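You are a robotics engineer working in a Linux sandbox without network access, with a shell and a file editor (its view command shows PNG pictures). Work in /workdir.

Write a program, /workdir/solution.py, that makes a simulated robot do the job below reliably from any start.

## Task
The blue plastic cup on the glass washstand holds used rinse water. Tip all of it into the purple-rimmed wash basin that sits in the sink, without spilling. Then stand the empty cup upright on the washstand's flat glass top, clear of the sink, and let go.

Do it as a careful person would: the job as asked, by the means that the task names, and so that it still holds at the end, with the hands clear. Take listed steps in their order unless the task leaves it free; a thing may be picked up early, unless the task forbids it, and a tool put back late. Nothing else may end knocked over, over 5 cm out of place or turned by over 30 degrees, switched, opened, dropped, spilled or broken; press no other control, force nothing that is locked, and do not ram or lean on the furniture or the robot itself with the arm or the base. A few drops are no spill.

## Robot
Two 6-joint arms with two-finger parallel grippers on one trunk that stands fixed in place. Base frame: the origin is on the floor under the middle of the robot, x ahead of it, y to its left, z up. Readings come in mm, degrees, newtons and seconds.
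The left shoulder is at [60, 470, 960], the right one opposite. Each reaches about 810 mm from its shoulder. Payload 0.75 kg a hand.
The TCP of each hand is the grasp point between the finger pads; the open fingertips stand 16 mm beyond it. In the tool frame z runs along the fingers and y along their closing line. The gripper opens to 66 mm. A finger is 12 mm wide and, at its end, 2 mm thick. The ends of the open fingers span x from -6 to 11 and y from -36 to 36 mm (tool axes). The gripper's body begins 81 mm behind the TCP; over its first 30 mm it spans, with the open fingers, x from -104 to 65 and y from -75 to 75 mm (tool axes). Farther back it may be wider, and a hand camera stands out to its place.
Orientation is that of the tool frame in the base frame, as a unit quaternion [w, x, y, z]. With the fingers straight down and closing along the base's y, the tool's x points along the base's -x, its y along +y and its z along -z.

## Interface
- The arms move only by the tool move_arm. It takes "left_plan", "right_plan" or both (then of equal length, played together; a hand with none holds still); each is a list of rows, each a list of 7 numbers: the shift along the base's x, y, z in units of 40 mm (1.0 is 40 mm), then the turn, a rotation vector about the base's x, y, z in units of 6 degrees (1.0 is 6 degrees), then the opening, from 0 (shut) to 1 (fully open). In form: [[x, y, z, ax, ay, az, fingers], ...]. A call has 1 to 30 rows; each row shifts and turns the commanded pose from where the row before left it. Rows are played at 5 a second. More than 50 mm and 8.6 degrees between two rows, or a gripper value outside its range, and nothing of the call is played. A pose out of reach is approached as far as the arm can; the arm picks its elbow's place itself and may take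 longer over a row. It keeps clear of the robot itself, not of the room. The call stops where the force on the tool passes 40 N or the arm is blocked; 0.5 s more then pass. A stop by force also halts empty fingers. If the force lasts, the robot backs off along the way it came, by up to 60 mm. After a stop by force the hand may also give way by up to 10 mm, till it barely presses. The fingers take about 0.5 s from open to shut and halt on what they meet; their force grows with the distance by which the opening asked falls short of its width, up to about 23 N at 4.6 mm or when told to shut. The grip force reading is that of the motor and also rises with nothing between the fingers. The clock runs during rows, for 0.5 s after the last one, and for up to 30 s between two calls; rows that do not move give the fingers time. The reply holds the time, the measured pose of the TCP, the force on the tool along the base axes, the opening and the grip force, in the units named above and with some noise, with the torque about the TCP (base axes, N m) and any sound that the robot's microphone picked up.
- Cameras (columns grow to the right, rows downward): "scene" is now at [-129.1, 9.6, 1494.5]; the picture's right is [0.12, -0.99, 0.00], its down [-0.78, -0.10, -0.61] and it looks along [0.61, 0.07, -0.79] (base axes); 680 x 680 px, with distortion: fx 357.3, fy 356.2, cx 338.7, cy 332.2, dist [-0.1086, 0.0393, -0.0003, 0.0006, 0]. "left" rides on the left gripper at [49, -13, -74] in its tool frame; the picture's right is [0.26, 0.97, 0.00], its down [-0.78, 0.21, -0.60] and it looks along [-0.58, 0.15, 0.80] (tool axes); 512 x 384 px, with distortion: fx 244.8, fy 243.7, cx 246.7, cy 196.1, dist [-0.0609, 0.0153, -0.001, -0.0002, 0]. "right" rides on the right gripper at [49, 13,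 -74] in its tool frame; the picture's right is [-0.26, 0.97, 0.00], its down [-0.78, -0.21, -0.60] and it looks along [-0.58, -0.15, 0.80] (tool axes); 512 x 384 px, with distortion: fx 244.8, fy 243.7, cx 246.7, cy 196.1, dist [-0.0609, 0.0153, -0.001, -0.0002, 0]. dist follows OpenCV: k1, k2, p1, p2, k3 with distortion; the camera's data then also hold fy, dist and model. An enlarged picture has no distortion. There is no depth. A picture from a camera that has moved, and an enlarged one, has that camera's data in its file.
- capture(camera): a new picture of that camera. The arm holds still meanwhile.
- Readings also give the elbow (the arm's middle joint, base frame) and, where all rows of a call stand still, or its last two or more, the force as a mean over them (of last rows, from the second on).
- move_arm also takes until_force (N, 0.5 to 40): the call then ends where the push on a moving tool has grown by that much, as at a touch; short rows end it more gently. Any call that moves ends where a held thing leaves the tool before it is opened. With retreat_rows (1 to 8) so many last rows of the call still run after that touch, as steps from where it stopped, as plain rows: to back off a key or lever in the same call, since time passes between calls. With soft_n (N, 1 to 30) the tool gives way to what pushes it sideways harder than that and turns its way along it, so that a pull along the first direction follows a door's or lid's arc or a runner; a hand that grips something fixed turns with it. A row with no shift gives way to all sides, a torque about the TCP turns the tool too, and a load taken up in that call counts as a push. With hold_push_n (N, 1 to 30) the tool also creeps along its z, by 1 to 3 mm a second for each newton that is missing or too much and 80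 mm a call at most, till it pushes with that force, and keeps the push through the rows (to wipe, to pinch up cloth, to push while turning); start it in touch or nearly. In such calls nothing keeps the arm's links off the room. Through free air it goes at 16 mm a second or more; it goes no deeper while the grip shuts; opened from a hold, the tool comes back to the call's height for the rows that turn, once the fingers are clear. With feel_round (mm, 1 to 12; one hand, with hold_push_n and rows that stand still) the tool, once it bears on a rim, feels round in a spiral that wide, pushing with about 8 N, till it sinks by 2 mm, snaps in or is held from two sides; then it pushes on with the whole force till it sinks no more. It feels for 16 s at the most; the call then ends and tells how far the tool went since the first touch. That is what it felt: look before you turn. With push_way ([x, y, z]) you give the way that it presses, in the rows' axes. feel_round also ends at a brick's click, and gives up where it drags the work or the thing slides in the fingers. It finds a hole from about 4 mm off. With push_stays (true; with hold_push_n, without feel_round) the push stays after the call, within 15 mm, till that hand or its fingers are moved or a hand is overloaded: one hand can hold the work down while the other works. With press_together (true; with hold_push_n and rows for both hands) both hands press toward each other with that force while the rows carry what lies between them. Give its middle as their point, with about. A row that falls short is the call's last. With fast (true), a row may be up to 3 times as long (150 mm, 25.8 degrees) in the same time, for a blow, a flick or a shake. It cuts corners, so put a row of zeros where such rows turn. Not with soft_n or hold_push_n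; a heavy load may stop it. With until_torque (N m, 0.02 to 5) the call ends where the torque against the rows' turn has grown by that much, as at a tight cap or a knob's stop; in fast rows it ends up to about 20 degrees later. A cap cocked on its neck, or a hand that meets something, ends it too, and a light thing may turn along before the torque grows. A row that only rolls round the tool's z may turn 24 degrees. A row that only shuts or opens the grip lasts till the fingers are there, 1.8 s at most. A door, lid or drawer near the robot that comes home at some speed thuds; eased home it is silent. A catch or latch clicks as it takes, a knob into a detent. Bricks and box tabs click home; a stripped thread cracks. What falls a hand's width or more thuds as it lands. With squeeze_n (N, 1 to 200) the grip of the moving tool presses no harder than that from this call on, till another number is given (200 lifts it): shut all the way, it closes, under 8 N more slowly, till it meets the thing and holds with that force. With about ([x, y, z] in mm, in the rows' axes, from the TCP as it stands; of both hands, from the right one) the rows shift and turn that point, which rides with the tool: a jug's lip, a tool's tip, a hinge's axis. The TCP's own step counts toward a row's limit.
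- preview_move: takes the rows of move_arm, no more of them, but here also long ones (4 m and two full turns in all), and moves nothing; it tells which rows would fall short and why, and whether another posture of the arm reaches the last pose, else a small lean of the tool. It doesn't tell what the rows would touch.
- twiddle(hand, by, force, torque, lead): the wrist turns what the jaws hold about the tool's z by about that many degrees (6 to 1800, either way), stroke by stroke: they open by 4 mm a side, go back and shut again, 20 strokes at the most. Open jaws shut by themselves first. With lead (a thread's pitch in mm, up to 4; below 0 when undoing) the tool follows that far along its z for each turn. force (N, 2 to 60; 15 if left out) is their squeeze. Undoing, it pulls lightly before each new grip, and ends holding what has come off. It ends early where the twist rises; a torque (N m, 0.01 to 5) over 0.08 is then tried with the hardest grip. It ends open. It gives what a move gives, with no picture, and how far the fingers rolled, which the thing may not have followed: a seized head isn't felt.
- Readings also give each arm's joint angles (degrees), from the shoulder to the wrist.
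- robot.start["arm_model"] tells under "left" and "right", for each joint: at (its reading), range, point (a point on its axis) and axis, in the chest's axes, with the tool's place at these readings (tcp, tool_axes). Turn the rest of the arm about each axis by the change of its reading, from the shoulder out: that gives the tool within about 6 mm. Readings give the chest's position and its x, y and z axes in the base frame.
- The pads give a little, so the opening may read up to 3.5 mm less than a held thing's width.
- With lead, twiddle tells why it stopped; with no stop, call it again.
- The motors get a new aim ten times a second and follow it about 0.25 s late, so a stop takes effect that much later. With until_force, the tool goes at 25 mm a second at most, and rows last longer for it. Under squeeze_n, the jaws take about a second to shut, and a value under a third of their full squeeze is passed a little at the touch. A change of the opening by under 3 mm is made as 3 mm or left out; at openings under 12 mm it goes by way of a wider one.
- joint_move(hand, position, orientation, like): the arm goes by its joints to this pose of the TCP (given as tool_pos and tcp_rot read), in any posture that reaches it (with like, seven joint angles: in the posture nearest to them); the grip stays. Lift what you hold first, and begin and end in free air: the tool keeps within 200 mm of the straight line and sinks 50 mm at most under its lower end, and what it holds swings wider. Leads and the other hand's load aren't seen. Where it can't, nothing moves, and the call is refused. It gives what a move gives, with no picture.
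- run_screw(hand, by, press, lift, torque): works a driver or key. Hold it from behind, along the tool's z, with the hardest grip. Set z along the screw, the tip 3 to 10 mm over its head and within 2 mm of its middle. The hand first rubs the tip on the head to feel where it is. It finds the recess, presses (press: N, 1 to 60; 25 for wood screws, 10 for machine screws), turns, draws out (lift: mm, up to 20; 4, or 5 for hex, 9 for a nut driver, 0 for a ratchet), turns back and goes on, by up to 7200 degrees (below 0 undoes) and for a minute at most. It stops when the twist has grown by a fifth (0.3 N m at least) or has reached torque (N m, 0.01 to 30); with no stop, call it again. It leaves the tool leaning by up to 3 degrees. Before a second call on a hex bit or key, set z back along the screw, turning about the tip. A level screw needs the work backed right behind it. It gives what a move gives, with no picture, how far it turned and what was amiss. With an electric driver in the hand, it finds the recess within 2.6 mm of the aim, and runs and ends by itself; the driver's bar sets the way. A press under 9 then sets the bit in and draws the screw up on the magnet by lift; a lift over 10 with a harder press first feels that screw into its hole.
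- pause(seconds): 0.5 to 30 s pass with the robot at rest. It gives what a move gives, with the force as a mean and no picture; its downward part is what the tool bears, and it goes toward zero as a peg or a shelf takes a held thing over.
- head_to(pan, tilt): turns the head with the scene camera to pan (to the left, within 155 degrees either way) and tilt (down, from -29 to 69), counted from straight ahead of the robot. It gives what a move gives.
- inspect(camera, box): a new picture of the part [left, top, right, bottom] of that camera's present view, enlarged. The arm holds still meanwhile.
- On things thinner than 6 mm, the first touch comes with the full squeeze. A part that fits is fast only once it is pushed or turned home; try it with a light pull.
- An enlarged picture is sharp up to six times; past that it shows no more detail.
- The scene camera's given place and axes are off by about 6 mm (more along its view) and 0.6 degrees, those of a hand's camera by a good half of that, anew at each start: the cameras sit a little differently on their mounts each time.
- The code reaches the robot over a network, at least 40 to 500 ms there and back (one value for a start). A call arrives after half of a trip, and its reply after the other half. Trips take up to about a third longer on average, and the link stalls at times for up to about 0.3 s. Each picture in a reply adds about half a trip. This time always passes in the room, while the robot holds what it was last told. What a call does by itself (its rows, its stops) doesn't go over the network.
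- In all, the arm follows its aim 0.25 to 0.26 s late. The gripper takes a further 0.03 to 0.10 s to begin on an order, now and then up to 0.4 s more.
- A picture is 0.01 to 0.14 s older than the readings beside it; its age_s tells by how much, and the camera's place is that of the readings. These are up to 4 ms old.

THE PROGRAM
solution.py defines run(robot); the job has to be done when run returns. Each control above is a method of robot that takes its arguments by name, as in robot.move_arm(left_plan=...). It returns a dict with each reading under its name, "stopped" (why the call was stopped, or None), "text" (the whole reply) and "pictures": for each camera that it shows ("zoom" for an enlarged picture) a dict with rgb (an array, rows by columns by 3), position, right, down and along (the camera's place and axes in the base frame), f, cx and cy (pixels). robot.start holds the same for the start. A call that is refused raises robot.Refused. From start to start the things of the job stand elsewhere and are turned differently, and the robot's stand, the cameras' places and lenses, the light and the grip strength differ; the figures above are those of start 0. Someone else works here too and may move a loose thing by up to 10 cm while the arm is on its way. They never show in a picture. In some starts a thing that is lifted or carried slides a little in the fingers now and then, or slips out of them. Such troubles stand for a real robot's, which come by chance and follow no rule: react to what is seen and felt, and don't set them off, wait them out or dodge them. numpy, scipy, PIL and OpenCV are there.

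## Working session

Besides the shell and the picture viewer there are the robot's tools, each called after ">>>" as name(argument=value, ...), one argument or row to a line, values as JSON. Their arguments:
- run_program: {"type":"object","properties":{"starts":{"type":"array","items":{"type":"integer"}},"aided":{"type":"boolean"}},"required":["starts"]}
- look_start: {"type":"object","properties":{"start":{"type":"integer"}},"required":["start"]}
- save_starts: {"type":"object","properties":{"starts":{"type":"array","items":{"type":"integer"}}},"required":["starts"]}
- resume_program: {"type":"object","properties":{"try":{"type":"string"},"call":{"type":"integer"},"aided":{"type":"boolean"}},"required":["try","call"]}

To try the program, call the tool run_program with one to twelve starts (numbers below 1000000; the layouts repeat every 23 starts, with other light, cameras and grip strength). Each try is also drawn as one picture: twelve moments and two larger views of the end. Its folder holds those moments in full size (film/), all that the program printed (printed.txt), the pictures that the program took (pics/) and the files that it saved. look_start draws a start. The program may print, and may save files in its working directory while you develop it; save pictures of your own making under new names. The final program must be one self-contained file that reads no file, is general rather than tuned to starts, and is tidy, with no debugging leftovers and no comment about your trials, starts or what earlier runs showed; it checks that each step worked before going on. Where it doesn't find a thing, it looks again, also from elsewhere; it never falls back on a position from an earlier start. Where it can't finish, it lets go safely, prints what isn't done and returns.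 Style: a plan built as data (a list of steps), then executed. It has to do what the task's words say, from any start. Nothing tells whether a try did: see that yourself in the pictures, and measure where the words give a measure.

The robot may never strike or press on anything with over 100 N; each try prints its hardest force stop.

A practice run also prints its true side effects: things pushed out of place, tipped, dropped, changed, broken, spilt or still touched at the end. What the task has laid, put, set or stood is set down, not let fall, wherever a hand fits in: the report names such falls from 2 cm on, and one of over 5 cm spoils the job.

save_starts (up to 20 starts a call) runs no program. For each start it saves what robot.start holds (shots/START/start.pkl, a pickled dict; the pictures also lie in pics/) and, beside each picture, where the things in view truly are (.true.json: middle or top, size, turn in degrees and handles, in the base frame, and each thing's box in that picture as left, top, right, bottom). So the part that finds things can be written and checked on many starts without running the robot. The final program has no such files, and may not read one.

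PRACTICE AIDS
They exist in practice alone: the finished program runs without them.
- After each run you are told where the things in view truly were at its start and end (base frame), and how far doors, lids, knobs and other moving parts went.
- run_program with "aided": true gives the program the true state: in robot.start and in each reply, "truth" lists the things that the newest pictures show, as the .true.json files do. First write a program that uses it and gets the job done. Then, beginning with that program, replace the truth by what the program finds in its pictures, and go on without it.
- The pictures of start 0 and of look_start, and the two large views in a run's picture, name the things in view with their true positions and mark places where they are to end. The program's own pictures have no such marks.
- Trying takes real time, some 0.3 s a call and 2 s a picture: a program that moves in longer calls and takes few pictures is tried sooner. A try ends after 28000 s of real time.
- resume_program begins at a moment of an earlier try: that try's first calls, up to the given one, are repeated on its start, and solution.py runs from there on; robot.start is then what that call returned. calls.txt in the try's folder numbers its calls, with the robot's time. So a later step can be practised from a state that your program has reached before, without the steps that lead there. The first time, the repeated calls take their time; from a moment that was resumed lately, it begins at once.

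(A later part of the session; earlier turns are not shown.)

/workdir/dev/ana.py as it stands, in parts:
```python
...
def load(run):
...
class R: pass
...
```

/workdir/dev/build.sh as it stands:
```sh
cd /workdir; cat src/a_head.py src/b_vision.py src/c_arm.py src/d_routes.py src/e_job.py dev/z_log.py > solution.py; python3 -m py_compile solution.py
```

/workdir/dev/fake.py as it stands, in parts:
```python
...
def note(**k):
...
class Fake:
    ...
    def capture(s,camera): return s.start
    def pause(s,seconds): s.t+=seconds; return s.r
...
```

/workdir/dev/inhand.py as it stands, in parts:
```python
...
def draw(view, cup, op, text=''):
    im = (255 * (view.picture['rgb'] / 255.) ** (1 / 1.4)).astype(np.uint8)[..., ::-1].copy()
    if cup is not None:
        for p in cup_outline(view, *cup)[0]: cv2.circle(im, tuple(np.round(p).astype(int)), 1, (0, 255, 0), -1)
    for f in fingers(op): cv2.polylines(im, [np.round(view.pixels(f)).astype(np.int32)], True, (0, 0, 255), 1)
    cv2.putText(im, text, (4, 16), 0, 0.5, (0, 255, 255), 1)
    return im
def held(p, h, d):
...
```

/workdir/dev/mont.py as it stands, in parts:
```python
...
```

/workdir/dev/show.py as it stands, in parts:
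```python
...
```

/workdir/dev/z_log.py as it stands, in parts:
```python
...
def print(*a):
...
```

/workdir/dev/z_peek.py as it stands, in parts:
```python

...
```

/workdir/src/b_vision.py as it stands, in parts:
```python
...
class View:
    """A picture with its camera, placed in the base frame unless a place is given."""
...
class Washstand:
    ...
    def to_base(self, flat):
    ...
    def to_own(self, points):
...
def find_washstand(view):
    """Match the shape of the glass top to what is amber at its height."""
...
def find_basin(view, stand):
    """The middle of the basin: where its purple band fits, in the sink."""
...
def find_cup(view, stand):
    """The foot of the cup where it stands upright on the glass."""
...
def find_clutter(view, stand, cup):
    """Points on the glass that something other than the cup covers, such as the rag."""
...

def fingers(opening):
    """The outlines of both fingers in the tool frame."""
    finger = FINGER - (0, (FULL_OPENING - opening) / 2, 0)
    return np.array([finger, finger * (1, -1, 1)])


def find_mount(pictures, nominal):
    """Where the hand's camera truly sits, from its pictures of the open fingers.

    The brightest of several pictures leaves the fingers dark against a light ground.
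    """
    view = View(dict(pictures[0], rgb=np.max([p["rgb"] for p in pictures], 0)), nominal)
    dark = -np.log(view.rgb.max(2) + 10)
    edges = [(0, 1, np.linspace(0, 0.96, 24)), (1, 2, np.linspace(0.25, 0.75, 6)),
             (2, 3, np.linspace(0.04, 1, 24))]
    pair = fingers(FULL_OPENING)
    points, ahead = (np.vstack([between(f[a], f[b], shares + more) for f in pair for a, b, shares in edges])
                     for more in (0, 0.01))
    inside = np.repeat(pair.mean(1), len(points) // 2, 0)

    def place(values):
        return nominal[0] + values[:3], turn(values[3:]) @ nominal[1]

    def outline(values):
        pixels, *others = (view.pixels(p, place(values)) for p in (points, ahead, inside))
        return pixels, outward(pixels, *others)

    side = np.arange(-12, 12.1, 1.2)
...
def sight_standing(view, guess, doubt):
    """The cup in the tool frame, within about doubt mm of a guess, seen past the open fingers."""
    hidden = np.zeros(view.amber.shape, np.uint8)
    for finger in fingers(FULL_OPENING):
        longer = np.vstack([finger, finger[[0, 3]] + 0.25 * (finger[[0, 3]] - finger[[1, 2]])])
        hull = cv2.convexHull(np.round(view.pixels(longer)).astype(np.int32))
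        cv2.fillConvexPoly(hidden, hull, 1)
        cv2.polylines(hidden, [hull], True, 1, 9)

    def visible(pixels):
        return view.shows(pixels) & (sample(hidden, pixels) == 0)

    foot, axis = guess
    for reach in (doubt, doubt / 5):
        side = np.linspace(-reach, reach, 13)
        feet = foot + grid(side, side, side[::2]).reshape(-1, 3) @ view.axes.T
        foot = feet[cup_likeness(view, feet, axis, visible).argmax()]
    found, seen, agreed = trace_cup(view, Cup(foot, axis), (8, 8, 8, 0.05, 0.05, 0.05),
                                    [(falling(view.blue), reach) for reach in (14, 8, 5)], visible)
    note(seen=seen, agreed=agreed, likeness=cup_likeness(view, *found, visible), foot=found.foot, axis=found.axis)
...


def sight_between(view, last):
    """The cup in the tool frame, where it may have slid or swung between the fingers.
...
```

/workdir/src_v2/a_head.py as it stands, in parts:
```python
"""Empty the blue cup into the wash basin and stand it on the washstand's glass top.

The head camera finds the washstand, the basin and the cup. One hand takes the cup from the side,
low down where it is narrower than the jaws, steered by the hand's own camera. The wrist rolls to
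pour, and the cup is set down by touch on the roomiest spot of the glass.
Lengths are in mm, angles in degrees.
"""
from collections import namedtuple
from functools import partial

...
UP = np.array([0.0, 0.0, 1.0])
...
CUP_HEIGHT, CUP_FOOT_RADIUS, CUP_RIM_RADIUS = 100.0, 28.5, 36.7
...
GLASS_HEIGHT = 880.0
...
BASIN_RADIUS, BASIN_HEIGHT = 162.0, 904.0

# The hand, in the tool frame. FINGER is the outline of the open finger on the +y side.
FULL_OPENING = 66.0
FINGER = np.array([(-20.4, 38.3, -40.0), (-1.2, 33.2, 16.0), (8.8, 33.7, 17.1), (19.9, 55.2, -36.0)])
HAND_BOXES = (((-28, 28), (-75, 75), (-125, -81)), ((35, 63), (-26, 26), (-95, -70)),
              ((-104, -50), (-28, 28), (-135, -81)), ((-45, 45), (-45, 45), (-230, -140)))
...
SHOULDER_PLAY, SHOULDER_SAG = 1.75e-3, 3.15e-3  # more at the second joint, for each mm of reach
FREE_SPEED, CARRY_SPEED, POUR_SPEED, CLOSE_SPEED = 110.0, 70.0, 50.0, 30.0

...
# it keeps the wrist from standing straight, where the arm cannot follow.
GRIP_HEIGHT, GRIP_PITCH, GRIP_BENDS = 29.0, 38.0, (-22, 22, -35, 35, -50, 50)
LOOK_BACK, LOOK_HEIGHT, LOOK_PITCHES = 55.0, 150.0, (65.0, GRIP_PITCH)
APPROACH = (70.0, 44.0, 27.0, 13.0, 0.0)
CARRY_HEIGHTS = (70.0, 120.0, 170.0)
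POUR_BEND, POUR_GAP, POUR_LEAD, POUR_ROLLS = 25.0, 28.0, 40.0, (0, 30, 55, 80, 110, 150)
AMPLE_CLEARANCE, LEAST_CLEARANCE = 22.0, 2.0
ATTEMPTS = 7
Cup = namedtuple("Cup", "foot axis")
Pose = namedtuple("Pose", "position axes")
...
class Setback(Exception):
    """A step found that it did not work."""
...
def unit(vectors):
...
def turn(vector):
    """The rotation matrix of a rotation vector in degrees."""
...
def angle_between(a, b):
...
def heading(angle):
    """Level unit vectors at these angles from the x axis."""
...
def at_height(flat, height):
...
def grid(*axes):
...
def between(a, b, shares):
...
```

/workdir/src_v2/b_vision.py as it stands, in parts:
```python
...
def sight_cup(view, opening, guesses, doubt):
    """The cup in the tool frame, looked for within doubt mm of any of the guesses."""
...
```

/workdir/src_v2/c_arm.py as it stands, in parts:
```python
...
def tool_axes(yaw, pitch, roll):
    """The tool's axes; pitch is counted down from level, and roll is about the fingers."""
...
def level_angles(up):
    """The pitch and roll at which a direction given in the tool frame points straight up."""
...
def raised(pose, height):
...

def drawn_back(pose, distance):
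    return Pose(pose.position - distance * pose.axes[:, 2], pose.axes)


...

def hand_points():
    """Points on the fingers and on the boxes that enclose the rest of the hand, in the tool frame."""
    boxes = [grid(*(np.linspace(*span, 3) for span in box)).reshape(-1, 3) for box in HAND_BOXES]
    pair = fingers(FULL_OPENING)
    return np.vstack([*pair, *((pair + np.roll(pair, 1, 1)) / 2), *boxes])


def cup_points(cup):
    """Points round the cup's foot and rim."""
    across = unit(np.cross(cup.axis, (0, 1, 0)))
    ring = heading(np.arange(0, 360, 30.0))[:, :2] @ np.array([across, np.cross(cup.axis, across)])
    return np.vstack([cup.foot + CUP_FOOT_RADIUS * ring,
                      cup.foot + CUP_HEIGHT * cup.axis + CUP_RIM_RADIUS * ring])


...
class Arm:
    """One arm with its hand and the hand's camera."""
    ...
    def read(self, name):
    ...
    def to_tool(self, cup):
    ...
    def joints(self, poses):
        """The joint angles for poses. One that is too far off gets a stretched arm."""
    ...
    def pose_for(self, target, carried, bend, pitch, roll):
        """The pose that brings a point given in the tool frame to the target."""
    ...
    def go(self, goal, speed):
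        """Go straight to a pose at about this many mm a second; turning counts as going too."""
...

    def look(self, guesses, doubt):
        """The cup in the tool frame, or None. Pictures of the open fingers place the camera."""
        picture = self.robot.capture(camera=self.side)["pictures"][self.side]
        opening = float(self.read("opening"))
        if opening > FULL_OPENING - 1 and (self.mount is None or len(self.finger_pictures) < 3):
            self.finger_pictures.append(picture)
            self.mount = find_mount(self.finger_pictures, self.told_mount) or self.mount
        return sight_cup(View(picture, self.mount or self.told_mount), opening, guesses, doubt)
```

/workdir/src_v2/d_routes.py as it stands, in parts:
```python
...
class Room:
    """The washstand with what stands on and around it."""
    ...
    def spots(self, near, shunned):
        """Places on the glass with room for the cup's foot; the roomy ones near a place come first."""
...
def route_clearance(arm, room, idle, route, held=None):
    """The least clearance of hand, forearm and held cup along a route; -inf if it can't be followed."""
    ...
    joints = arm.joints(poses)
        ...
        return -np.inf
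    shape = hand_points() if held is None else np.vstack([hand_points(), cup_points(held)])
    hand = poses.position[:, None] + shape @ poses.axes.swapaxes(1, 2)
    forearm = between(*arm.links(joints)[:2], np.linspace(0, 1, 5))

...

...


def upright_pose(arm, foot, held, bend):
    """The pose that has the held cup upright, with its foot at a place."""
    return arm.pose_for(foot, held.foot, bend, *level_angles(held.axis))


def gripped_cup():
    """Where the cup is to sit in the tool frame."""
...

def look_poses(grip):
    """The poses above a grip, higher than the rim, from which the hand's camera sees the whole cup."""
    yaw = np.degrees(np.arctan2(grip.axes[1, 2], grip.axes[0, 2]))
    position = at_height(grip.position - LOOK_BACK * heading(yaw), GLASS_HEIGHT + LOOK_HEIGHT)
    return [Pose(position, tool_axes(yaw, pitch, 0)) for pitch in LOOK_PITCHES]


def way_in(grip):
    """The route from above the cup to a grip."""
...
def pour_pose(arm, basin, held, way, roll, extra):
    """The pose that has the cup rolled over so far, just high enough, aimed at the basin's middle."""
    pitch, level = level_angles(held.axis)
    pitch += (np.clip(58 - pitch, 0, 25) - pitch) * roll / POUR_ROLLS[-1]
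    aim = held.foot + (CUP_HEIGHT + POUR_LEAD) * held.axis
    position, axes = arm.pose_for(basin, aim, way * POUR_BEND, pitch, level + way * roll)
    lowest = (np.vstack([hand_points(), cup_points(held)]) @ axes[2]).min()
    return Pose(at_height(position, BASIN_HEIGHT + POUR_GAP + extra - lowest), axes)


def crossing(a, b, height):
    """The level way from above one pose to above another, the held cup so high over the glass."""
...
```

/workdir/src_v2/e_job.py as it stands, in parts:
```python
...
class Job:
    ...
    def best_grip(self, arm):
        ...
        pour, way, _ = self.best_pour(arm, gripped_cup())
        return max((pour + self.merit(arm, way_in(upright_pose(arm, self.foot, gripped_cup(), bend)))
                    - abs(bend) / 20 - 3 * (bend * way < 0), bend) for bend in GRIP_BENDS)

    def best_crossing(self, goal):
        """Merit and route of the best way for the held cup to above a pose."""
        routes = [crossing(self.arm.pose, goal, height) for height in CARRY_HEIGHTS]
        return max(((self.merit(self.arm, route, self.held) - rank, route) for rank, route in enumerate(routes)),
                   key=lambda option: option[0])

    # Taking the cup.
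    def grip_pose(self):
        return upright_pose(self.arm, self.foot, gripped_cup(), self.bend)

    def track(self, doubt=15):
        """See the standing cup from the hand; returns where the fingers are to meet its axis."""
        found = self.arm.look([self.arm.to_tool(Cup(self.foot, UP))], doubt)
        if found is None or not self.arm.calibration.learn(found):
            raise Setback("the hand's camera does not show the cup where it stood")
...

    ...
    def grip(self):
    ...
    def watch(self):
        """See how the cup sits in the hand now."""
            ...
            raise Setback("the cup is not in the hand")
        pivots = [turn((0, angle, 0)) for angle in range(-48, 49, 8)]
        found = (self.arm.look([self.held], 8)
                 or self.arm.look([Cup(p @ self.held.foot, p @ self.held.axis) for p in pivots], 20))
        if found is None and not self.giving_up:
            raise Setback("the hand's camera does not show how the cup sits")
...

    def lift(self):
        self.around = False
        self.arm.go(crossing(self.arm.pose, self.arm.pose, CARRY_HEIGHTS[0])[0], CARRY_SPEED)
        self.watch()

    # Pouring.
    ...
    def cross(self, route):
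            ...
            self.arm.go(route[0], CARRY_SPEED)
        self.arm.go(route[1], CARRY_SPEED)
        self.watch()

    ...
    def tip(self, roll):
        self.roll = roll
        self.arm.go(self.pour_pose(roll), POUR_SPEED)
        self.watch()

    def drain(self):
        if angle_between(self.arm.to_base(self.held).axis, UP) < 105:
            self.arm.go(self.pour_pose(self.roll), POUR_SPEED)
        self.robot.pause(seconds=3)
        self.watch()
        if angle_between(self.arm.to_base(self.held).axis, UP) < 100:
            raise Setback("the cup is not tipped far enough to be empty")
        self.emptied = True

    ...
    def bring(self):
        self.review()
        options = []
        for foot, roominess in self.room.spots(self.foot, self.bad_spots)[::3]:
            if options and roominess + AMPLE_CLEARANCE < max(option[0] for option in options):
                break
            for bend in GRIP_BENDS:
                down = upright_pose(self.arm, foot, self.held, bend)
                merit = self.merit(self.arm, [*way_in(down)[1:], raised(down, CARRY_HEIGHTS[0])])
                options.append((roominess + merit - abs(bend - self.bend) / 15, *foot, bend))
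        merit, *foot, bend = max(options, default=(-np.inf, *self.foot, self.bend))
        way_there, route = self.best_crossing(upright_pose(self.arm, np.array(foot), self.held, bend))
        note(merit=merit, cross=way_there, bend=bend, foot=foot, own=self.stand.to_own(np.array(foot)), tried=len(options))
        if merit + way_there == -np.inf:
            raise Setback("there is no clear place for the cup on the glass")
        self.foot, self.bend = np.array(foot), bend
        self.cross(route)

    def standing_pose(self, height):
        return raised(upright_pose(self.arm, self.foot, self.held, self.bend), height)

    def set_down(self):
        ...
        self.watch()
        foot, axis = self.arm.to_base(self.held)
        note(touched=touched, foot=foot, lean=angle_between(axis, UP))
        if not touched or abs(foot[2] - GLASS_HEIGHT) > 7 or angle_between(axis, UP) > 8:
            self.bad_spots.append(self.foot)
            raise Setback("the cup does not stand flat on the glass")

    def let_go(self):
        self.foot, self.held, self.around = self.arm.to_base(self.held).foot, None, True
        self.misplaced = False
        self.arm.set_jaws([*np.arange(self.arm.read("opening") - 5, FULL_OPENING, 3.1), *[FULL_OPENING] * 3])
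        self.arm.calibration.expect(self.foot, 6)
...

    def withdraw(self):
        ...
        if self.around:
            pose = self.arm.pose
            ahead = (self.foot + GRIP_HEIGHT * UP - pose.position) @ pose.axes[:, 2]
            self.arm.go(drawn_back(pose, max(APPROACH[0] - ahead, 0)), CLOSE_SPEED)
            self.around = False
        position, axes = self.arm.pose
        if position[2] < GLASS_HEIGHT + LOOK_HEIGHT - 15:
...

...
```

```bash
cd /workdir && ls runs/013_start114 runs/014_start114 | head -40; python3 dev/show.py 2 768x384 1.5 runs/013_start114/peek_before.png runs/013_start114/peek_after.png runs/014_start114/peek_before.png runs/014_start114/peek_after.png runs/013_start112/peek_before.png runs/013_start112/peek_after.png; python3 -c "
import json,glob
f=sorted(glob.glob('shots/*/pics/*scene*.true.json'))[0]; print(json.dumps(json.load(open(f)))[:2500])"
```

```text
runs/013_start114:
calls.txt
debug.txt
film
film.png
log.pkl
peek_after.png
peek_before.png
pics
printed.txt
solution.py

runs/014_start114:
calls.txt
debug.txt
film
film.png
log.pkl
peek_after.png
peek_before.png
pics
pour1.png
pour2.png
pour3.png
pour4.png
pour5.png
pour6.png
pour7.png
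pour8.png
pour9.png
printed.txt
solution.py
{"time_s": 0.0, "things": [{"name": "plastic cup", "centre": [364.0, 377.0, 930.0], "size": [74.0, 72.0, 100.0], "yaw": 59.0, "tilt": 0, "foot_top_z": [880.0, 980.0], "box": [179, 271, 223, 323]}, {"name": "purple-rimmed wash basin", "centre": [486.0, 107.0, 846.0], "size": [320.0, 307.0, 116.0], "yaw": -42.0, "tilt": 0, "foot_top_z": [788.0, 904.0], "handles": [[371.0, 211.0, 898.0], [602.0, 4.0, 898.0]], "box": [268, 240, 397, 341]}, {"name": "amber glass washstand", "centre": [512.0, 113.0, 490.0], "size": [711.0, 526.0, 780.0], "yaw": -45.0, "tilt": 0, "foot_top_z": [100.0, 880.0], "box": [171, 195, 456, 395]}, {"name": "wiping rag", "centre": [507.0, 383.0, 896.0], "corners": [[572.0, 413.0, 880.0], [447.0, 468.0, 881.0], [431.0, 391.0, 890.0], [551.0, 327.0, 887.0]], "top_z": 934.0, "own_corners": [[447.0, 468.0, 881.0], [431.0, 391.0, 890.0], [551.0, 327.0, 887.0], [537.0, 367.0, 883.0]], "lies_open": 0.38, "box": [197, 244, 253, 289]}, {"name": "animal print curtain", "centre": [590.0, 324.0, 1465.0], "corners": [[854.0, 76.0, 1559.0], [358.0, 563.0, 1698.0], [341.0, 542.0, 1168.0], [849.0, 62.0, 1800.0]], "top_z": 1800.0, "own_corners": [[341.0, 540.0, 1137.0], [836.0, 89.0, 1131.0], [849.0, 62.0, 1800.0], [356.0, 554.0, 1800.0]], "lies_open": 0.05, "box": [-23, -30, 364, 226]}]}
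```

View /workdir/out/a.png

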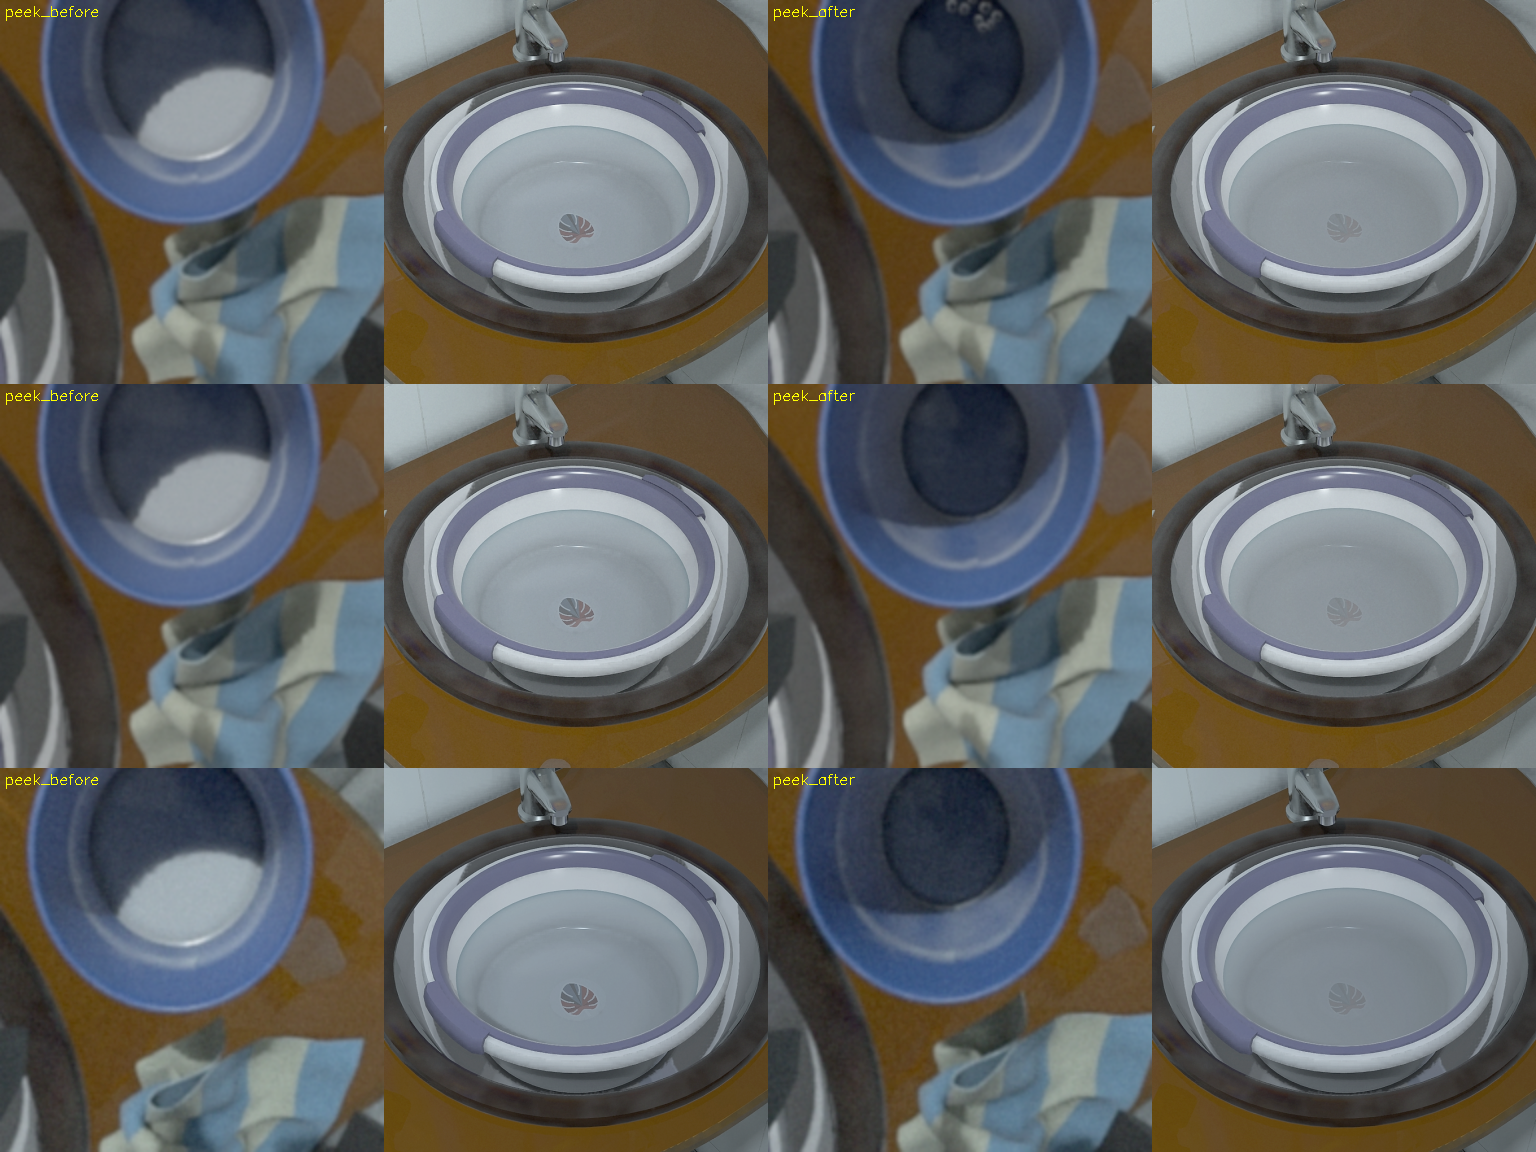

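```bash
cd /workdir && cat dev/fake.py; ls shots | tr '\n' ' '; cat > dev/steep.py <<'EOF'
import sys, glob, pickle
sys.path.insert(0,'/workdir/dev')
from inhand import *
def pp(arm, basin, held, way, roll, final_roll, final_sum, bend):
    pitch, level = level_angles(held.axis)
    pitch += (np.clip(final_sum - pitch, -10, 25) - pitch) * roll / final_roll
    aim = held.foot + (CUP_HEIGHT + POUR_LEAD) * held.axis
    position, axes = arm.pose_for(basin, aim, way * bend, pitch, level + way * roll)
    lowest = (np.vstack([hand_points(), cup_points(held)]) @ axes[2]).min()
    return Pose(at_height(position, BASIN_HEIGHT + POUR_GAP - lowest), axes)
for k in (0, 5, 7):
    start = pickle.load(open(f'shots/{k}/start.pkl', 'rb')); r = R(); r.start = start
    side = 'right' if k == 7 else 'left'; arm = Arm(r, side); idle = Arm(r, 'left' if k == 7 else 'right')
    v = View(start['pictures']['scene']); st = find_washstand(v); b = find_basin(v, st); c = find_cup(v, st); room = Room(st, b, find_clutter(v, st, Cup(c, UP)))
    way = 1 if k == 7 else -1
    print('start', k, b)
    for H in (held(38, 33, 0), held(60, 42, -5)):
      for fr, fs, bend in [(150, 58, 25), (165, 45, 25), (175, 42, 25), (175, 42, 35)]:
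        rolls = np.array([0, 30, 55, 80, 110, (110 + fr) / 2, fr])
        ps = [pp(arm, b, H, way, x, fr, fs, bend) for x in rolls]
        print(fr, fs, bend, 'clear', round(route_clearance(arm, room, idle, ps, H), 1), 'tilt', [round(angle_between(p.axes @ H.axis, UP)) for p in ps], 'q', arm.joints(ps[4]).round(), arm.joints(ps[-1]).round(), 'z', ps[-1].position[2].round())
EOF
python3 dev/steep.py
```

```text
"""Dry run against an ideal robot with stubbed hand vision: catches coding errors and row limits."""
import pickle,sys,json
src=''.join(open('/workdir/src/'+f).read() for f in ('a_head.py','b_vision.py','c_arm.py','d_routes.py','e_job.py'))
V=len(sys.argv)<3
def note(**k):
    if V: print('      note', {a: np.round(b, 1).tolist() if not isinstance(b, str) else b for a, b in k.items()})
exec(src)
np.set_printoptions(precision=1,suppress=True,linewidth=220)
class Fake:
    class Refused(Exception): pass
    def __init__(s,i):
        s.start=pickle.load(open(f'/workdir/shots/{i}/start.pkl','rb')); s.r=dict(s.start); s.r['stopped']=None; s.r['text']=''
        t={o['name']:o for o in json.load(open(f'/workdir/shots/{i}/pics/000_scene.true.json'))['things']}
        s.cup=Cup(at_height(np.array(t['plastic cup']['centre'],float),880.),UP); s.held=None; s.t=0; s.n=0
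        s.cmd={h:Arm(s,h).pose for h in SHOULDERS}; s.j=[]
    def capture(s,camera): return s.start
    def pause(s,seconds): s.t+=seconds; return s.r
    def head_to(s,pan,tilt): return s.r
    def move_arm(s,**k):
        (h,rows),=k.items(); h=h[:-5]; p,A=s.cmd[h]; assert 1<=len(rows)<=30; s.t+=len(rows)/5+.7; s.n+=1
        for r in rows:
            r=np.array(r); assert np.linalg.norm(r[:3])*40<=50 and np.linalg.norm(r[3:6])*6<=8.6 and 0<=r[6]<=1,r
            p=p+40*r[:3]; A=turn(6*r[3:6])@A; s.j.append(Arm(s,h).joints(Pose(p,A)))
        s.cmd[h]=Pose(p,A); o=r[6]*66
        if s.held:
            dz=880-(p+A@s.held.foot)[2]
            if dz>0: p=p+dz*UP
            s.cup=Cup(p+A@s.held.foot,A@s.held.axis)
        if o<60 and not s.held and np.linalg.norm(p-s.cup.foot)<40: s.held=Cup((s.cup.foot-p)@A,s.cup.axis@A)
        if o>62: s.held=None
        s.r={**s.r,h+'_tool_pos':p,h+'_tcp_rot':np.roll(Rotation.from_matrix(A).as_quat(),1),h+'_opening':60 if s.held else o}
        if V: print(f'[{s.n}] t={s.t:.0f} rows={len(rows)}',p,s.j[-1])
        return s.r
def look(self,guesses,doubt): return self.to_tool(self.robot.cup)
Arm.look=look
JOINT_PLAY*=0.01; SHOULDER_PLAY=SHOULDER_SAG=0
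for i in map(int,sys.argv[1:]):
    f=Fake(i); run(f); j=np.array(f.j); print(i,'t',round(f.t),'calls',f.n,'cup',f.cup.foot,'joints',j.min(0),j.max(0),'step',np.abs(np.diff(j,axis=0)).max(0))
0 1 10 11 12 13 14 15 16 17 18 19 2 20 21 22 23 24 3 30 4 46 47 48 49 5 50 51 52 53 54 55 56 6 7 76 8 9 start 0 [489.64 100.75 895.  ]
150 58 25 clear 53.0 tilt [0, 24, 45, 66, 89, 104, 116] q [ -43.   24.   97. -100.   23.    2.] [-40.  27.  89. -99.  24. -41.] z 1002.0
165 45 25 clear 49.3 tilt [0, 25, 47, 69, 94, 116, 133] q [ -43.   24.  100. -120.   28.   21.] [ -37.   26.   94. -129.   33.  -27.] z 1029.0
175 42 25 clear 46.3 tilt [0, 25, 47, 69, 95, 120, 138] q [ -43.   24.  100. -122.   28.   23.] [ -36.   27.   94. -134.   36.  -33.] z 1032.0
175 42 35 clear 46.3 tilt [0, 25, 47, 69, 95, 120, 138] q [ -40.   24.  101. -110.   36.   16.] [ -34.   28.   92. -121.   42.  -43.] z 1032.0
150 58 25 clear 38.5 tilt [0, 21, 41, 62, 87, 103, 118] q [ -40.   29.   92. -120.   28.   20.] [ -38.   29.   93. -140.   41.   -3.] z 1041.0
165 45 25 clear 37.7 tilt [0, 22, 42, 63, 88, 110, 129] q [ -40.   29.   93. -123.   29.   22.] [ -37.   30.   93. -147.   49.  -13.] z 1062.0
175 42 25 clear 37.5 tilt [0, 21, 41, 61, 86, 111, 130] q [ -40.   29.   92. -117.   27.   17.] [ -36.   31.   92. -147.   49.  -23.] z 1060.0
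175 42 35 clear 37.1 tilt [0, 21, 41, 61, 86, 111, 130] q [ -38.   29.   91. -106.   35.   10.] [ -34.   32.   90. -135.   54.  -32.] z 1060.0
start 5 [555.67 120.62 895.  ]
150 58 25 clear 53.0 tilt [0, 24, 45, 66, 89, 104, 116] q [-38.  31.  86. -88.  23. -11.] [-35.  34.  77. -87.  23. -54.] z 1002.0
165 45 25 clear 49.3 tilt [0, 25, 47, 69, 94, 116, 133] q [ -37.   30.   89. -112.   26.   12.] [ -32.   33.   82. -123.   30.  -35.] z 1029.0
175 42 25 clear 46.3 tilt [0, 25, 47, 69, 95, 120, 138] q [ -37.   30.   89. -113.   26.   13.] [ -31.   34.   82. -128.   32.  -40.] z 1032.0
175 42 35 clear 46.4 tilt [0, 25, 47, 69, 95, 120, 138] q [ -35.   30.   90. -104.   34.    8.] [ -29.   35.   80. -116.   39.  -50.] z 1032.0
150 58 25 clear 38.2 tilt [0, 21, 41, 62, 87, 103, 118] q [ -35.   36.   80. -111.   26.    9.] [ -33.   36.   80. -136.   37.   -9.] z 1041.0
165 45 25 clear 37.5 tilt [0, 22, 42, 63, 88, 110, 129] q [ -35.   36.   80. -114.   27.   12.] [ -31.   37.   81. -144.   45.  -17.] z 1062.0
175 42 25 clear 37.3 tilt [0, 21, 41, 61, 86, 111, 130] q [ -35.   36.   80. -107.   25.    6.] [ -31.   37.   80. -144.   44.  -27.] z 1060.0
175 42 35 clear 35.6 tilt [0, 21, 41, 61, 86, 111, 130] q [-33.  36.  79. -98.  34.   1.] [ -29.   39.   77. -132.   50.  -38.] z 1060.0
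start 7 [ 416.96 -271.79  895.  ]
150 58 25 clear 52.9 tilt [0, 24, 45, 66, 89, 104, 116] q [ 33.  -1. 134. 124.  28. -29.] [ 28.   1. 128. 124.  29.  13.] z 1002.0
165 45 25 clear 49.0 tilt [0, 25, 47, 69, 94, 116, 133] q [ 32.  -0. 136. 136.  36. -40.] [ 25.   1. 132. 141.  42.  12.] z 1029.0
175 42 25 clear 45.9 tilt [0, 25, 47, 69, 95, 120, 138] q [ 32.  -0. 137. 137.  36. -41.] [ 22.   3. 132. 144.  46.  20.] z 1032.0
175 42 35 clear 46.0 tilt [0, 25, 47, 69, 95, 120, 138] q [ 28.  -0. 137. 124.  42. -34.] [ 20.   4. 131. 132.  51.  27.] z 1032.0
150 58 25 clear 35.8 tilt [0, 21, 41, 62, 87, 103, 118] q [ 28.   5. 131. 138.  38. -41.] [ 25.   6. 131. 148.  54.  -9.] z 1041.0
165 45 25 clear 35.5 tilt [0, 22, 42, 63, 88, 110, 129] q [ 28.   5. 131. 139.  39. -42.] [ 23.   7. 131. 152.  62.   4.] z 1062.0
175 42 25 clear 34.8 tilt [0, 21, 41, 61, 86, 111, 130] q [ 28.   5. 130. 136.  36. -39.] [ 23.   7. 131. 152.  63.  13.] z 1060.0
175 42 35 clear 34.5 tilt [0, 21, 41, 61, 86, 111, 130] q [ 26.   5. 130. 123.  41. -32.] [ 20.   8. 130. 142.  66.  20.] z 1060.0
```

```bash
cd /workdir && python3 - <<'EOF'
def sub(p, *pairs):
    s = open(p).read()
    for a, b in pairs:
        assert s.count(a) == 1, (p, a, s.count(a))
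        s = s.replace(a, b)
    open(p, 'w').write(s)

sub('src/a_head.py',
('''"""Empty the blue cup into the wash basin and stand it on the washstand's glass top.

The head camera finds the washstand, the basin and the cup. One hand takes the cup from the side,
low down where it is narrower than the jaws, steered by the hand's own camera. The wrist rolls to
pour, and the cup is set down by touch on the roomiest spot of the glass.
Lengths are in mm, angles in degrees.
"""''',
'''"""Empty the blue cup into the wash basin and stand it on the washstand's glass top.

The head camera finds the washstand, the basin and the cup. One hand takes the cup from the side,
low down where it is narrower than the jaws, steered by the hand's own camera. Those pictures also
tell how far the arm's joints stand off their readings and, later, how the cup sits in the fingers.
The wrist rolls to pour, and the cup is set down by touch on a roomy spot of the glass.
After a step that did not work, the plan is built anew from what is known then.
Lengths are in mm, angles in degrees.
"""'''),
('GRIP_HEIGHT, GRIP_PITCH, GRIP_BENDS = 29.0, 38.0,', 'GRIP_HEIGHT, GRIP_PITCH, GRIP_BENDS = 33.0, 38.0,'),
('POUR_BEND, POUR_GAP, POUR_LEAD, POUR_ROLLS = 25.0, 28.0, 40.0, (0, 30, 55, 80, 110, 150)\n',
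 'POUR_BEND, POUR_GAP, POUR_LEAD, POUR_ROLLS = 25.0, 28.0, 40.0, (0, 30, 55, 80, 110, 140, 170)\n'
 'FULL_TILT, EMPTY_TILT = 136.0, 115.0  # of the cup: aimed at, and the least that drains it\n'
 'LEAST_PITCH, MOST_LEAN = 33.0, 15.0  # at setting down: of the hand, and of the cup\n'),
('FREE_SPEED, CARRY_SPEED, POUR_SPEED, CLOSE_SPEED = 110.0,', 'FREE_SPEED, CARRY_SPEED, POUR_SPEED, CLOSE_SPEED = 125.0,'))

sub('src/c_arm.py',
('''    def look(self, guesses, doubt):
        """The cup in the tool frame, or None. Pictures of the open fingers place the camera."""
        picture = self.robot.capture(camera=self.side)["pictures"][self.side]
        opening = float(self.read("opening"))
        if opening > FULL_OPENING - 1 and (self.mount is None or len(self.finger_pictures) < 3):
            self.finger_pictures.append(picture)
            self.mount = find_mount(self.finger_pictures, self.told_mount) or self.mount
        return sight_cup(View(picture, self.mount or self.told_mount), opening, guesses, doubt)
''',
'''    def look(self):
        """A view from the hand, in the tool frame. Pictures of the open fingers place the camera."""
        picture = self.robot.capture(camera=self.side)["pictures"][self.side]
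        if self.jaws == FULL_OPENING and (self.mount is None or len(self.finger_pictures) < 3):
            self.finger_pictures.append(picture)
            self.mount = find_mount(self.finger_pictures, self.told_mount) or self.mount
        return View(picture, self.mount or self.told_mount)
'''),
('''def hand_points():
    """Points on the fingers and on the boxes that enclose the rest of the hand, in the tool frame."""
    boxes = [grid(*(np.linspace(*span, 3) for span in box)).reshape(-1, 3) for box in HAND_BOXES]
    pair = fingers(FULL_OPENING)
    return np.vstack([*pair, *((pair + np.roll(pair, 1, 1)) / 2), *boxes])


def cup_points(cup):
    """Points round the cup's foot and rim."""
    across = unit(np.cross(cup.axis, (0, 1, 0)))
    ring = heading(np.arange(0, 360, 30.0))[:, :2] @ np.array([across, np.cross(cup.axis, across)])
    return np.vstack([cup.foot + CUP_FOOT_RADIUS * ring,
                      cup.foot + CUP_HEIGHT * cup.axis + CUP_RIM_RADIUS * ring])
''',
'''def hand_points(held):
    """Points in the tool frame on the fingers, round the rest of the hand and round a held cup."""
    points = [grid(*(np.linspace(*span, 3) for span in box)).reshape(-1, 3) for box in HAND_BOXES]
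    points += [*FINGERS, *((FINGERS + np.roll(FINGERS, 1, 1)) / 2)]
    if held:
        across = unit(np.cross(held.axis, (0, 1, 0)))
        ring = heading(np.arange(0, 360, 30.0))[:, :2] @ np.array([across, np.cross(held.axis, across)])
        points += [held.foot + CUP_FOOT_RADIUS * ring, held.foot + CUP_HEIGHT * held.axis + CUP_RIM_RADIUS * ring]
    return np.vstack(points)


def resting(pose, held, height):
    """The pose raised or sunk until the lowest point of hand and cup is at this height."""
    return Pose(at_height(pose.position, height - (hand_points(held) @ pose.axes[2]).min()), pose.axes)
'''))

sub('src/a_head.py',
('''# The hand, in the tool frame. FINGER is the outline of the open finger on the +y side.
FULL_OPENING = 66.0
FINGER = np.array([(-20.4, 38.3, -40.0), (-1.2, 33.2, 16.0), (8.8, 33.7, 17.1), (19.9, 55.2, -36.0)])
''',
'''# The hand, in the tool frame: the outlines of the open fingers, and boxes that enclose the rest.
FULL_OPENING = 66.0
FINGERS = np.array([[(-20.4, 38.3 * side, -40.0), (-1.2, 33.2 * side, 16.0),
                     (8.8, 33.7 * side, 17.1), (19.9, 55.2 * side, -36.0)] for side in (1, -1)])
'''))
sub('src/b_vision.py',
('''def fingers(opening):
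    """The outlines of both fingers in the tool frame."""
    finger = FINGER - (0, (FULL_OPENING - opening) / 2, 0)
    return np.array([finger, finger * (1, -1, 1)])


''', ''),
('''    pair = fingers(FULL_OPENING)
    points, ahead = (np.vstack([between(f[a], f[b], shares + more) for f in pair for a, b, shares in edges])
                     for more in (0, 0.01))
    inside = np.repeat(pair.mean(1), len(points) // 2, 0)
''',
'''    points, ahead = (np.vstack([between(f[a], f[b], shares + more) for f in FINGERS for a, b, shares in edges])
                     for more in (0, 0.01))
    inside = np.repeat(FINGERS.mean(1), len(points) // 2, 0)
'''),
('for finger in fingers(FULL_OPENING):', 'for finger in FINGERS:'))

sub('src/d_routes.py',
('''    shape = hand_points() if held is None else np.vstack([hand_points(), cup_points(held)])
    hand = poses.position[:, None] + shape @ poses.axes.swapaxes(1, 2)
''', '''    hand = poses.position[:, None] + hand_points(held) @ poses.axes.swapaxes(1, 2)
'''),
('''def upright_pose(arm, foot, held, bend):
    """The pose that has the held cup upright, with its foot at a place."""
    return arm.pose_for(foot, held.foot, bend, *level_angles(held.axis))
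''',
'''def standing_pose(arm, foot, held, bend):
    """The pose that stands the held cup at a place, as upright and as low as the hand allows."""
    pitch, roll = level_angles(held.axis)
    return resting(arm.pose_for(foot, held.foot, bend, max(pitch, LEAST_PITCH), roll), held, foot[2])
'''),
('''def look_poses(grip):
    """The poses above a grip, higher than the rim, from which the hand's camera sees the whole cup."""
    yaw = np.degrees(np.arctan2(grip.axes[1, 2], grip.axes[0, 2]))
    position = at_height(grip.position - LOOK_BACK * heading(yaw), GLASS_HEIGHT + LOOK_HEIGHT)
    return [Pose(position, tool_axes(yaw, pitch, 0)) for pitch in LOOK_PITCHES]
''',
'''def look_poses(grip):
    """The poses above a grip, higher than the rim, from which the hand's camera sees the whole cup."""
    position = at_height(grip.position - LOOK_BACK * heading(yaw_of(grip)), GLASS_HEIGHT + LOOK_HEIGHT)
    return [Pose(position, tool_axes(yaw_of(grip), pitch, 0)) for pitch in LOOK_PITCHES]
'''),
('''    pitch += (np.clip(58 - pitch, 0, 25) - pitch) * roll / POUR_ROLLS[-1]
    aim = held.foot + (CUP_HEIGHT + POUR_LEAD) * held.axis
    position, axes = arm.pose_for(basin, aim, way * POUR_BEND, pitch, level + way * roll)
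    lowest = (np.vstack([hand_points(), cup_points(held)]) @ axes[2]).min()
    return Pose(at_height(position, BASIN_HEIGHT + POUR_GAP + extra - lowest), axes)
''',
'''    pitch += (max(180 - FULL_TILT - pitch, -10) - pitch) * roll / POUR_ROLLS[-1]
    aim = held.foot + (CUP_HEIGHT + POUR_LEAD) * held.axis
    pose = arm.pose_for(basin, aim, way * POUR_BEND, pitch, level + way * roll)
    return resting(pose, held, BASIN_HEIGHT + POUR_GAP + extra)
'''))
sub('src/c_arm.py',
('''def drawn_back(pose, distance):
    return Pose(pose.position - distance * pose.axes[:, 2], pose.axes)
''',
'''def yaw_of(pose):
    return np.degrees(np.arctan2(pose.axes[1, 2], pose.axes[0, 2]))


def drawn_back(pose, distance):
    """The pose moved back and up, along the slope by which the hand comes to the cup."""
    return Pose(pose.position - distance * tool_axes(yaw_of(pose), GRIP_PITCH, 0)[:, 2], pose.axes)
'''))

sub('src/e_job.py',
('way_in(upright_pose(arm, self.foot, gripped_cup(), bend))', 'way_in(standing_pose(arm, self.foot, gripped_cup(), bend))'),
('return upright_pose(self.arm, self.foot, gripped_cup(), self.bend)', 'return standing_pose(self.arm, at_height(self.foot, GLASS_HEIGHT), gripped_cup(), self.bend)' if False else 'return standing_pose(self.arm, self.foot, gripped_cup(), self.bend)'),
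('''        found = self.arm.look([self.arm.to_tool(Cup(self.foot, UP))], doubt)
''', '''        view, guess = self.arm.look(), self.arm.to_tool(Cup(self.foot, UP))
        found = sight_standing(view, guess, doubt) or sight_between(view, guess)
'''),
('''        pivots = [turn((0, angle, 0)) for angle in range(-48, 49, 8)]
        found = (self.arm.look([self.held], 8)
                 or self.arm.look([Cup(p @ self.held.foot, p @ self.held.axis) for p in pivots], 20))
''', '''        found = sight_between(self.arm.look(), self.held) or sight_between(self.arm.look(), self.held)
'''),
('''    def lift(self):
        self.around = False
        self.arm.go(crossing(self.arm.pose, self.arm.pose, CARRY_HEIGHTS[0])[0], CARRY_SPEED)
        self.watch()
''', '''    def tilt(self):
        return angle_between(self.arm.to_base(self.held).axis, UP)

    def lift(self):
        """Take the cup up, and bring it upright if it has swung in the fingers."""
        self.around = False
        self.arm.go(crossing(self.arm.pose, self.arm.pose, CARRY_HEIGHTS[0])[0], CARRY_SPEED)
        self.watch()
        if self.tilt() > 5:
            position, axes = self.arm.pose
            pivot = unit(np.cross(axes @ self.held.axis, UP))
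            self.arm.go(Pose(position, turn(self.tilt() * pivot) @ axes), CARRY_SPEED)
'''),
('''        self.arm.go(route[1], CARRY_SPEED)
''', '''        self.arm.go(route[1], FREE_SPEED if self.emptied else CARRY_SPEED)
'''),
('''        self.arm.go(self.pour_pose(roll), POUR_SPEED)
        self.watch()

    def drain(self):
        if angle_between(self.arm.to_base(self.held).axis, UP) < 105:
            self.arm.go(self.pour_pose(self.roll), POUR_SPEED)
        self.robot.pause(seconds=3)
        self.watch()
        if angle_between(self.arm.to_base(self.held).axis, UP) < 100:
            raise Setback("the cup is not tipped far enough to be empty")
''', '''        self.arm.go(self.pour_pose(roll), POUR_SPEED if self.tilt() < 90 else CARRY_SPEED)
        self.watch()

    def drain(self):
        if self.tilt() < EMPTY_TILT + 5:
            self.tip(self.roll)
        self.robot.pause(seconds=2)
        self.watch()
        if self.tilt() < EMPTY_TILT:
            raise Setback("the cup is not tipped far enough to be empty")
'''),
('''        options = []
        for foot, roominess in self.room.spots(self.foot, self.bad_spots)[::3]:
            if options and roominess + AMPLE_CLEARANCE < max(option[0] for option in options):
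                break
            for bend in GRIP_BENDS:
                down = upright_pose(self.arm, foot, self.held, bend)
                merit = self.merit(self.arm, [*way_in(down)[1:], raised(down, CARRY_HEIGHTS[0])])
                options.append((roominess + merit - abs(bend - self.bend) / 15, *foot, bend))
        merit, *foot, bend = max(options, default=(-np.inf, *self.foot, self.bend))
        way_there, route = self.best_crossing(upright_pose(self.arm, np.array(foot), self.held, bend))
        note(merit=merit, cross=way_there, bend=bend, foot=foot, own=self.stand.to_own(np.array(foot)), tried=len(options))
        if merit + way_there == -np.inf:
            raise Setback("there is no clear place for the cup on the glass")
        self.foot, self.bend = np.array(foot), bend
        self.cross(route)

    def standing_pose(self, height):
        return raised(upright_pose(self.arm, self.foot, self.held, self.bend), height)
''', '''        merit, self.foot, self.bend = self.best_spot()
        way_there, route = self.best_crossing(self.standing_pose(0))
        note(merit=merit, cross=way_there, bend=self.bend, foot=self.foot, own=self.stand.to_own(self.foot))
        if merit + way_there == -np.inf and not self.giving_up:
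            raise Setback("there is no clear place for the cup on the glass")
        self.cross(route)

    def standing_pose(self, height):
        return raised(standing_pose(self.arm, self.foot, self.held, self.bend), height)
'''),
('''    def best_crossing(self, goal):
''', '''    def best_spot(self):
        """Merit, place and bend for setting the cup down; with no clear place, those it last had."""
        best = -np.inf, at_height(self.foot, GLASS_HEIGHT), self.bend
        for foot, roominess in self.room.spots(self.foot, self.bad_spots)[::3]:
            if roominess + AMPLE_CLEARANCE < best[0]:
                break
            for bend in GRIP_BENDS:
                down = raised(standing_pose(self.arm, foot, self.held, bend), AMPLE_CLEARANCE / 2)
                merit = self.merit(self.arm, [*way_in(down)[1:], raised(down, CARRY_HEIGHTS[0])])
                merit += roominess - abs(bend - self.bend) / 15
                if merit > best[0]:
                    best = merit, foot, bend
        return best

    def best_crossing(self, goal):
'''),
('''        routes = [crossing(self.arm.pose, goal, height) for height in CARRY_HEIGHTS]
        return max(((self.merit(self.arm, route, self.held) - rank, route) for rank, route in enumerate(routes)),
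                   key=lambda option: option[0])
''', '''        merit, height = max((self.merit(self.arm, crossing(self.arm.pose, goal, height), self.held) - height / 50,
                             height) for height in CARRY_HEIGHTS)
        return merit, crossing(self.arm.pose, goal, height)
'''),
('''        foot, axis = self.arm.to_base(self.held)
        note(touched=touched, foot=foot, lean=angle_between(axis, UP))
        if not touched or abs(foot[2] - GLASS_HEIGHT) > 7 or angle_between(axis, UP) > 8:
''', '''        pose = self.arm.pose
        gap = pose.position[2] - resting(pose, self.held, GLASS_HEIGHT).position[2]
        note(touched=touched, foot=self.arm.to_base(self.held).foot, lean=self.tilt(), gap=gap)
        if not (touched and (self.giving_up or abs(gap) < 7 and self.tilt() < MOST_LEAN)):
'''),
('''        self.foot, self.held, self.around = self.arm.to_base(self.held).foot, None, True
        self.misplaced = False
''', '''        self.foot = at_height(self.arm.to_base(self.held).foot, GLASS_HEIGHT)
        self.held, self.around, self.misplaced = None, True, False
'''),
('''            pose = self.arm.pose
            ahead = (self.foot + GRIP_HEIGHT * UP - pose.position) @ pose.axes[:, 2]
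            self.arm.go(drawn_back(pose, max(APPROACH[0] - ahead, 0)), CLOSE_SPEED)
''', '''            pose = self.arm.pose
            ahead = (self.foot - pose.position) @ heading(yaw_of(pose)) / np.cos(np.radians(GRIP_PITCH))
            self.arm.go(drawn_back(pose, max(APPROACH[0] - ahead, 0)), CLOSE_SPEED)
'''))
s = open('dev/fake.py').read()
s = s.replace("def look(self,guesses,doubt): return self.to_tool(self.robot.cup)\nArm.look=look", "Arm.look=lambda self: self.to_tool(self.robot.cup)\nsight_standing=lambda v,g,d: v\nsight_between=lambda v,g: v")
open('dev/fake.py', 'w').write(s)
s = open('dev/inhand.py').read()
s = s.replace("for f in fingers(op):", "for f in FINGERS:")
open('dev/inhand.py', 'w').write(s)
EOF
sh dev/build.sh && for i in 0 7 5; do python3 dev/fake.py $i $i | tail -4 | cut -c1-250; done
```

```text
Done: the water is in the basin, and the empty cup stands on the glass.
0 t 101 calls 34 cup [293.3 261.  880. ] joints [ -42.4  -47.9   80.9 -133.3   15.3  -34.5] [  4.2  25.7 159.9   1.6 116.1 138.2] step [ 3.6  5.3  6.1 11.1  7.  11.7]
Done: the water is in the basin, and the empty cup stands on the glass.
0 t 101 calls 34 cup [293.3 261.  880. ] joints [ -42.4  -47.9   80.9 -133.3   15.3  -34.5] [  4.2  25.7 159.9   1.6 116.1 138.2] step [ 3.6  5.3  6.1 11.1  7.  11.7]
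Done: the water is in the basin, and the empty cup stands on the glass.
7 t 103 calls 35 cup [381.1 -22.5 880.1] joints [ 18.5 -13.8  59.9 -83.9  16.8 -93.5] [ 63.5  33.6 136.8 142.5 107.8  97.6] step [ 5.2  3.2  5.  15.7  7.2 18.6]
Done: the water is in the basin, and the empty cup stands on the glass.
7 t 103 calls 35 cup [381.1 -22.5 880.1] joints [ 18.5 -13.8  59.9 -83.9  16.8 -93.5] [ 63.5  33.6 136.8 142.5 107.8  97.6] step [ 5.2  3.2  5.  15.7  7.2 18.6]
Done: the water is in the basin, and the empty cup stands on the glass.
5 t 102 calls 35 cup [330.4 220.2 880. ] joints [ -59.9  -34.5   76.9 -119.1   16.4 -137.6] [-10.8  35.8 151.1 121.8 106.3 133. ] step [ 3.6  5.2  6.8 15.2  7.1 17.8]
Done: the water is in the basin, and the empty cup stands on the glass.
5 t 102 calls 35 cup [330.4 220.2 880. ] joints [ -59.9  -34.5   76.9 -119.1   16.4 -137.6] [-10.8  35.8 151.1 121.8 106.3 133. ] step [ 3.6  5.2  6.8 15.2  7.1 17.8]
```

```bash
cd /workdir && sh dev/build.sh && cat dev/z_peek.py >> solution.py
```

```text
(no output)
```

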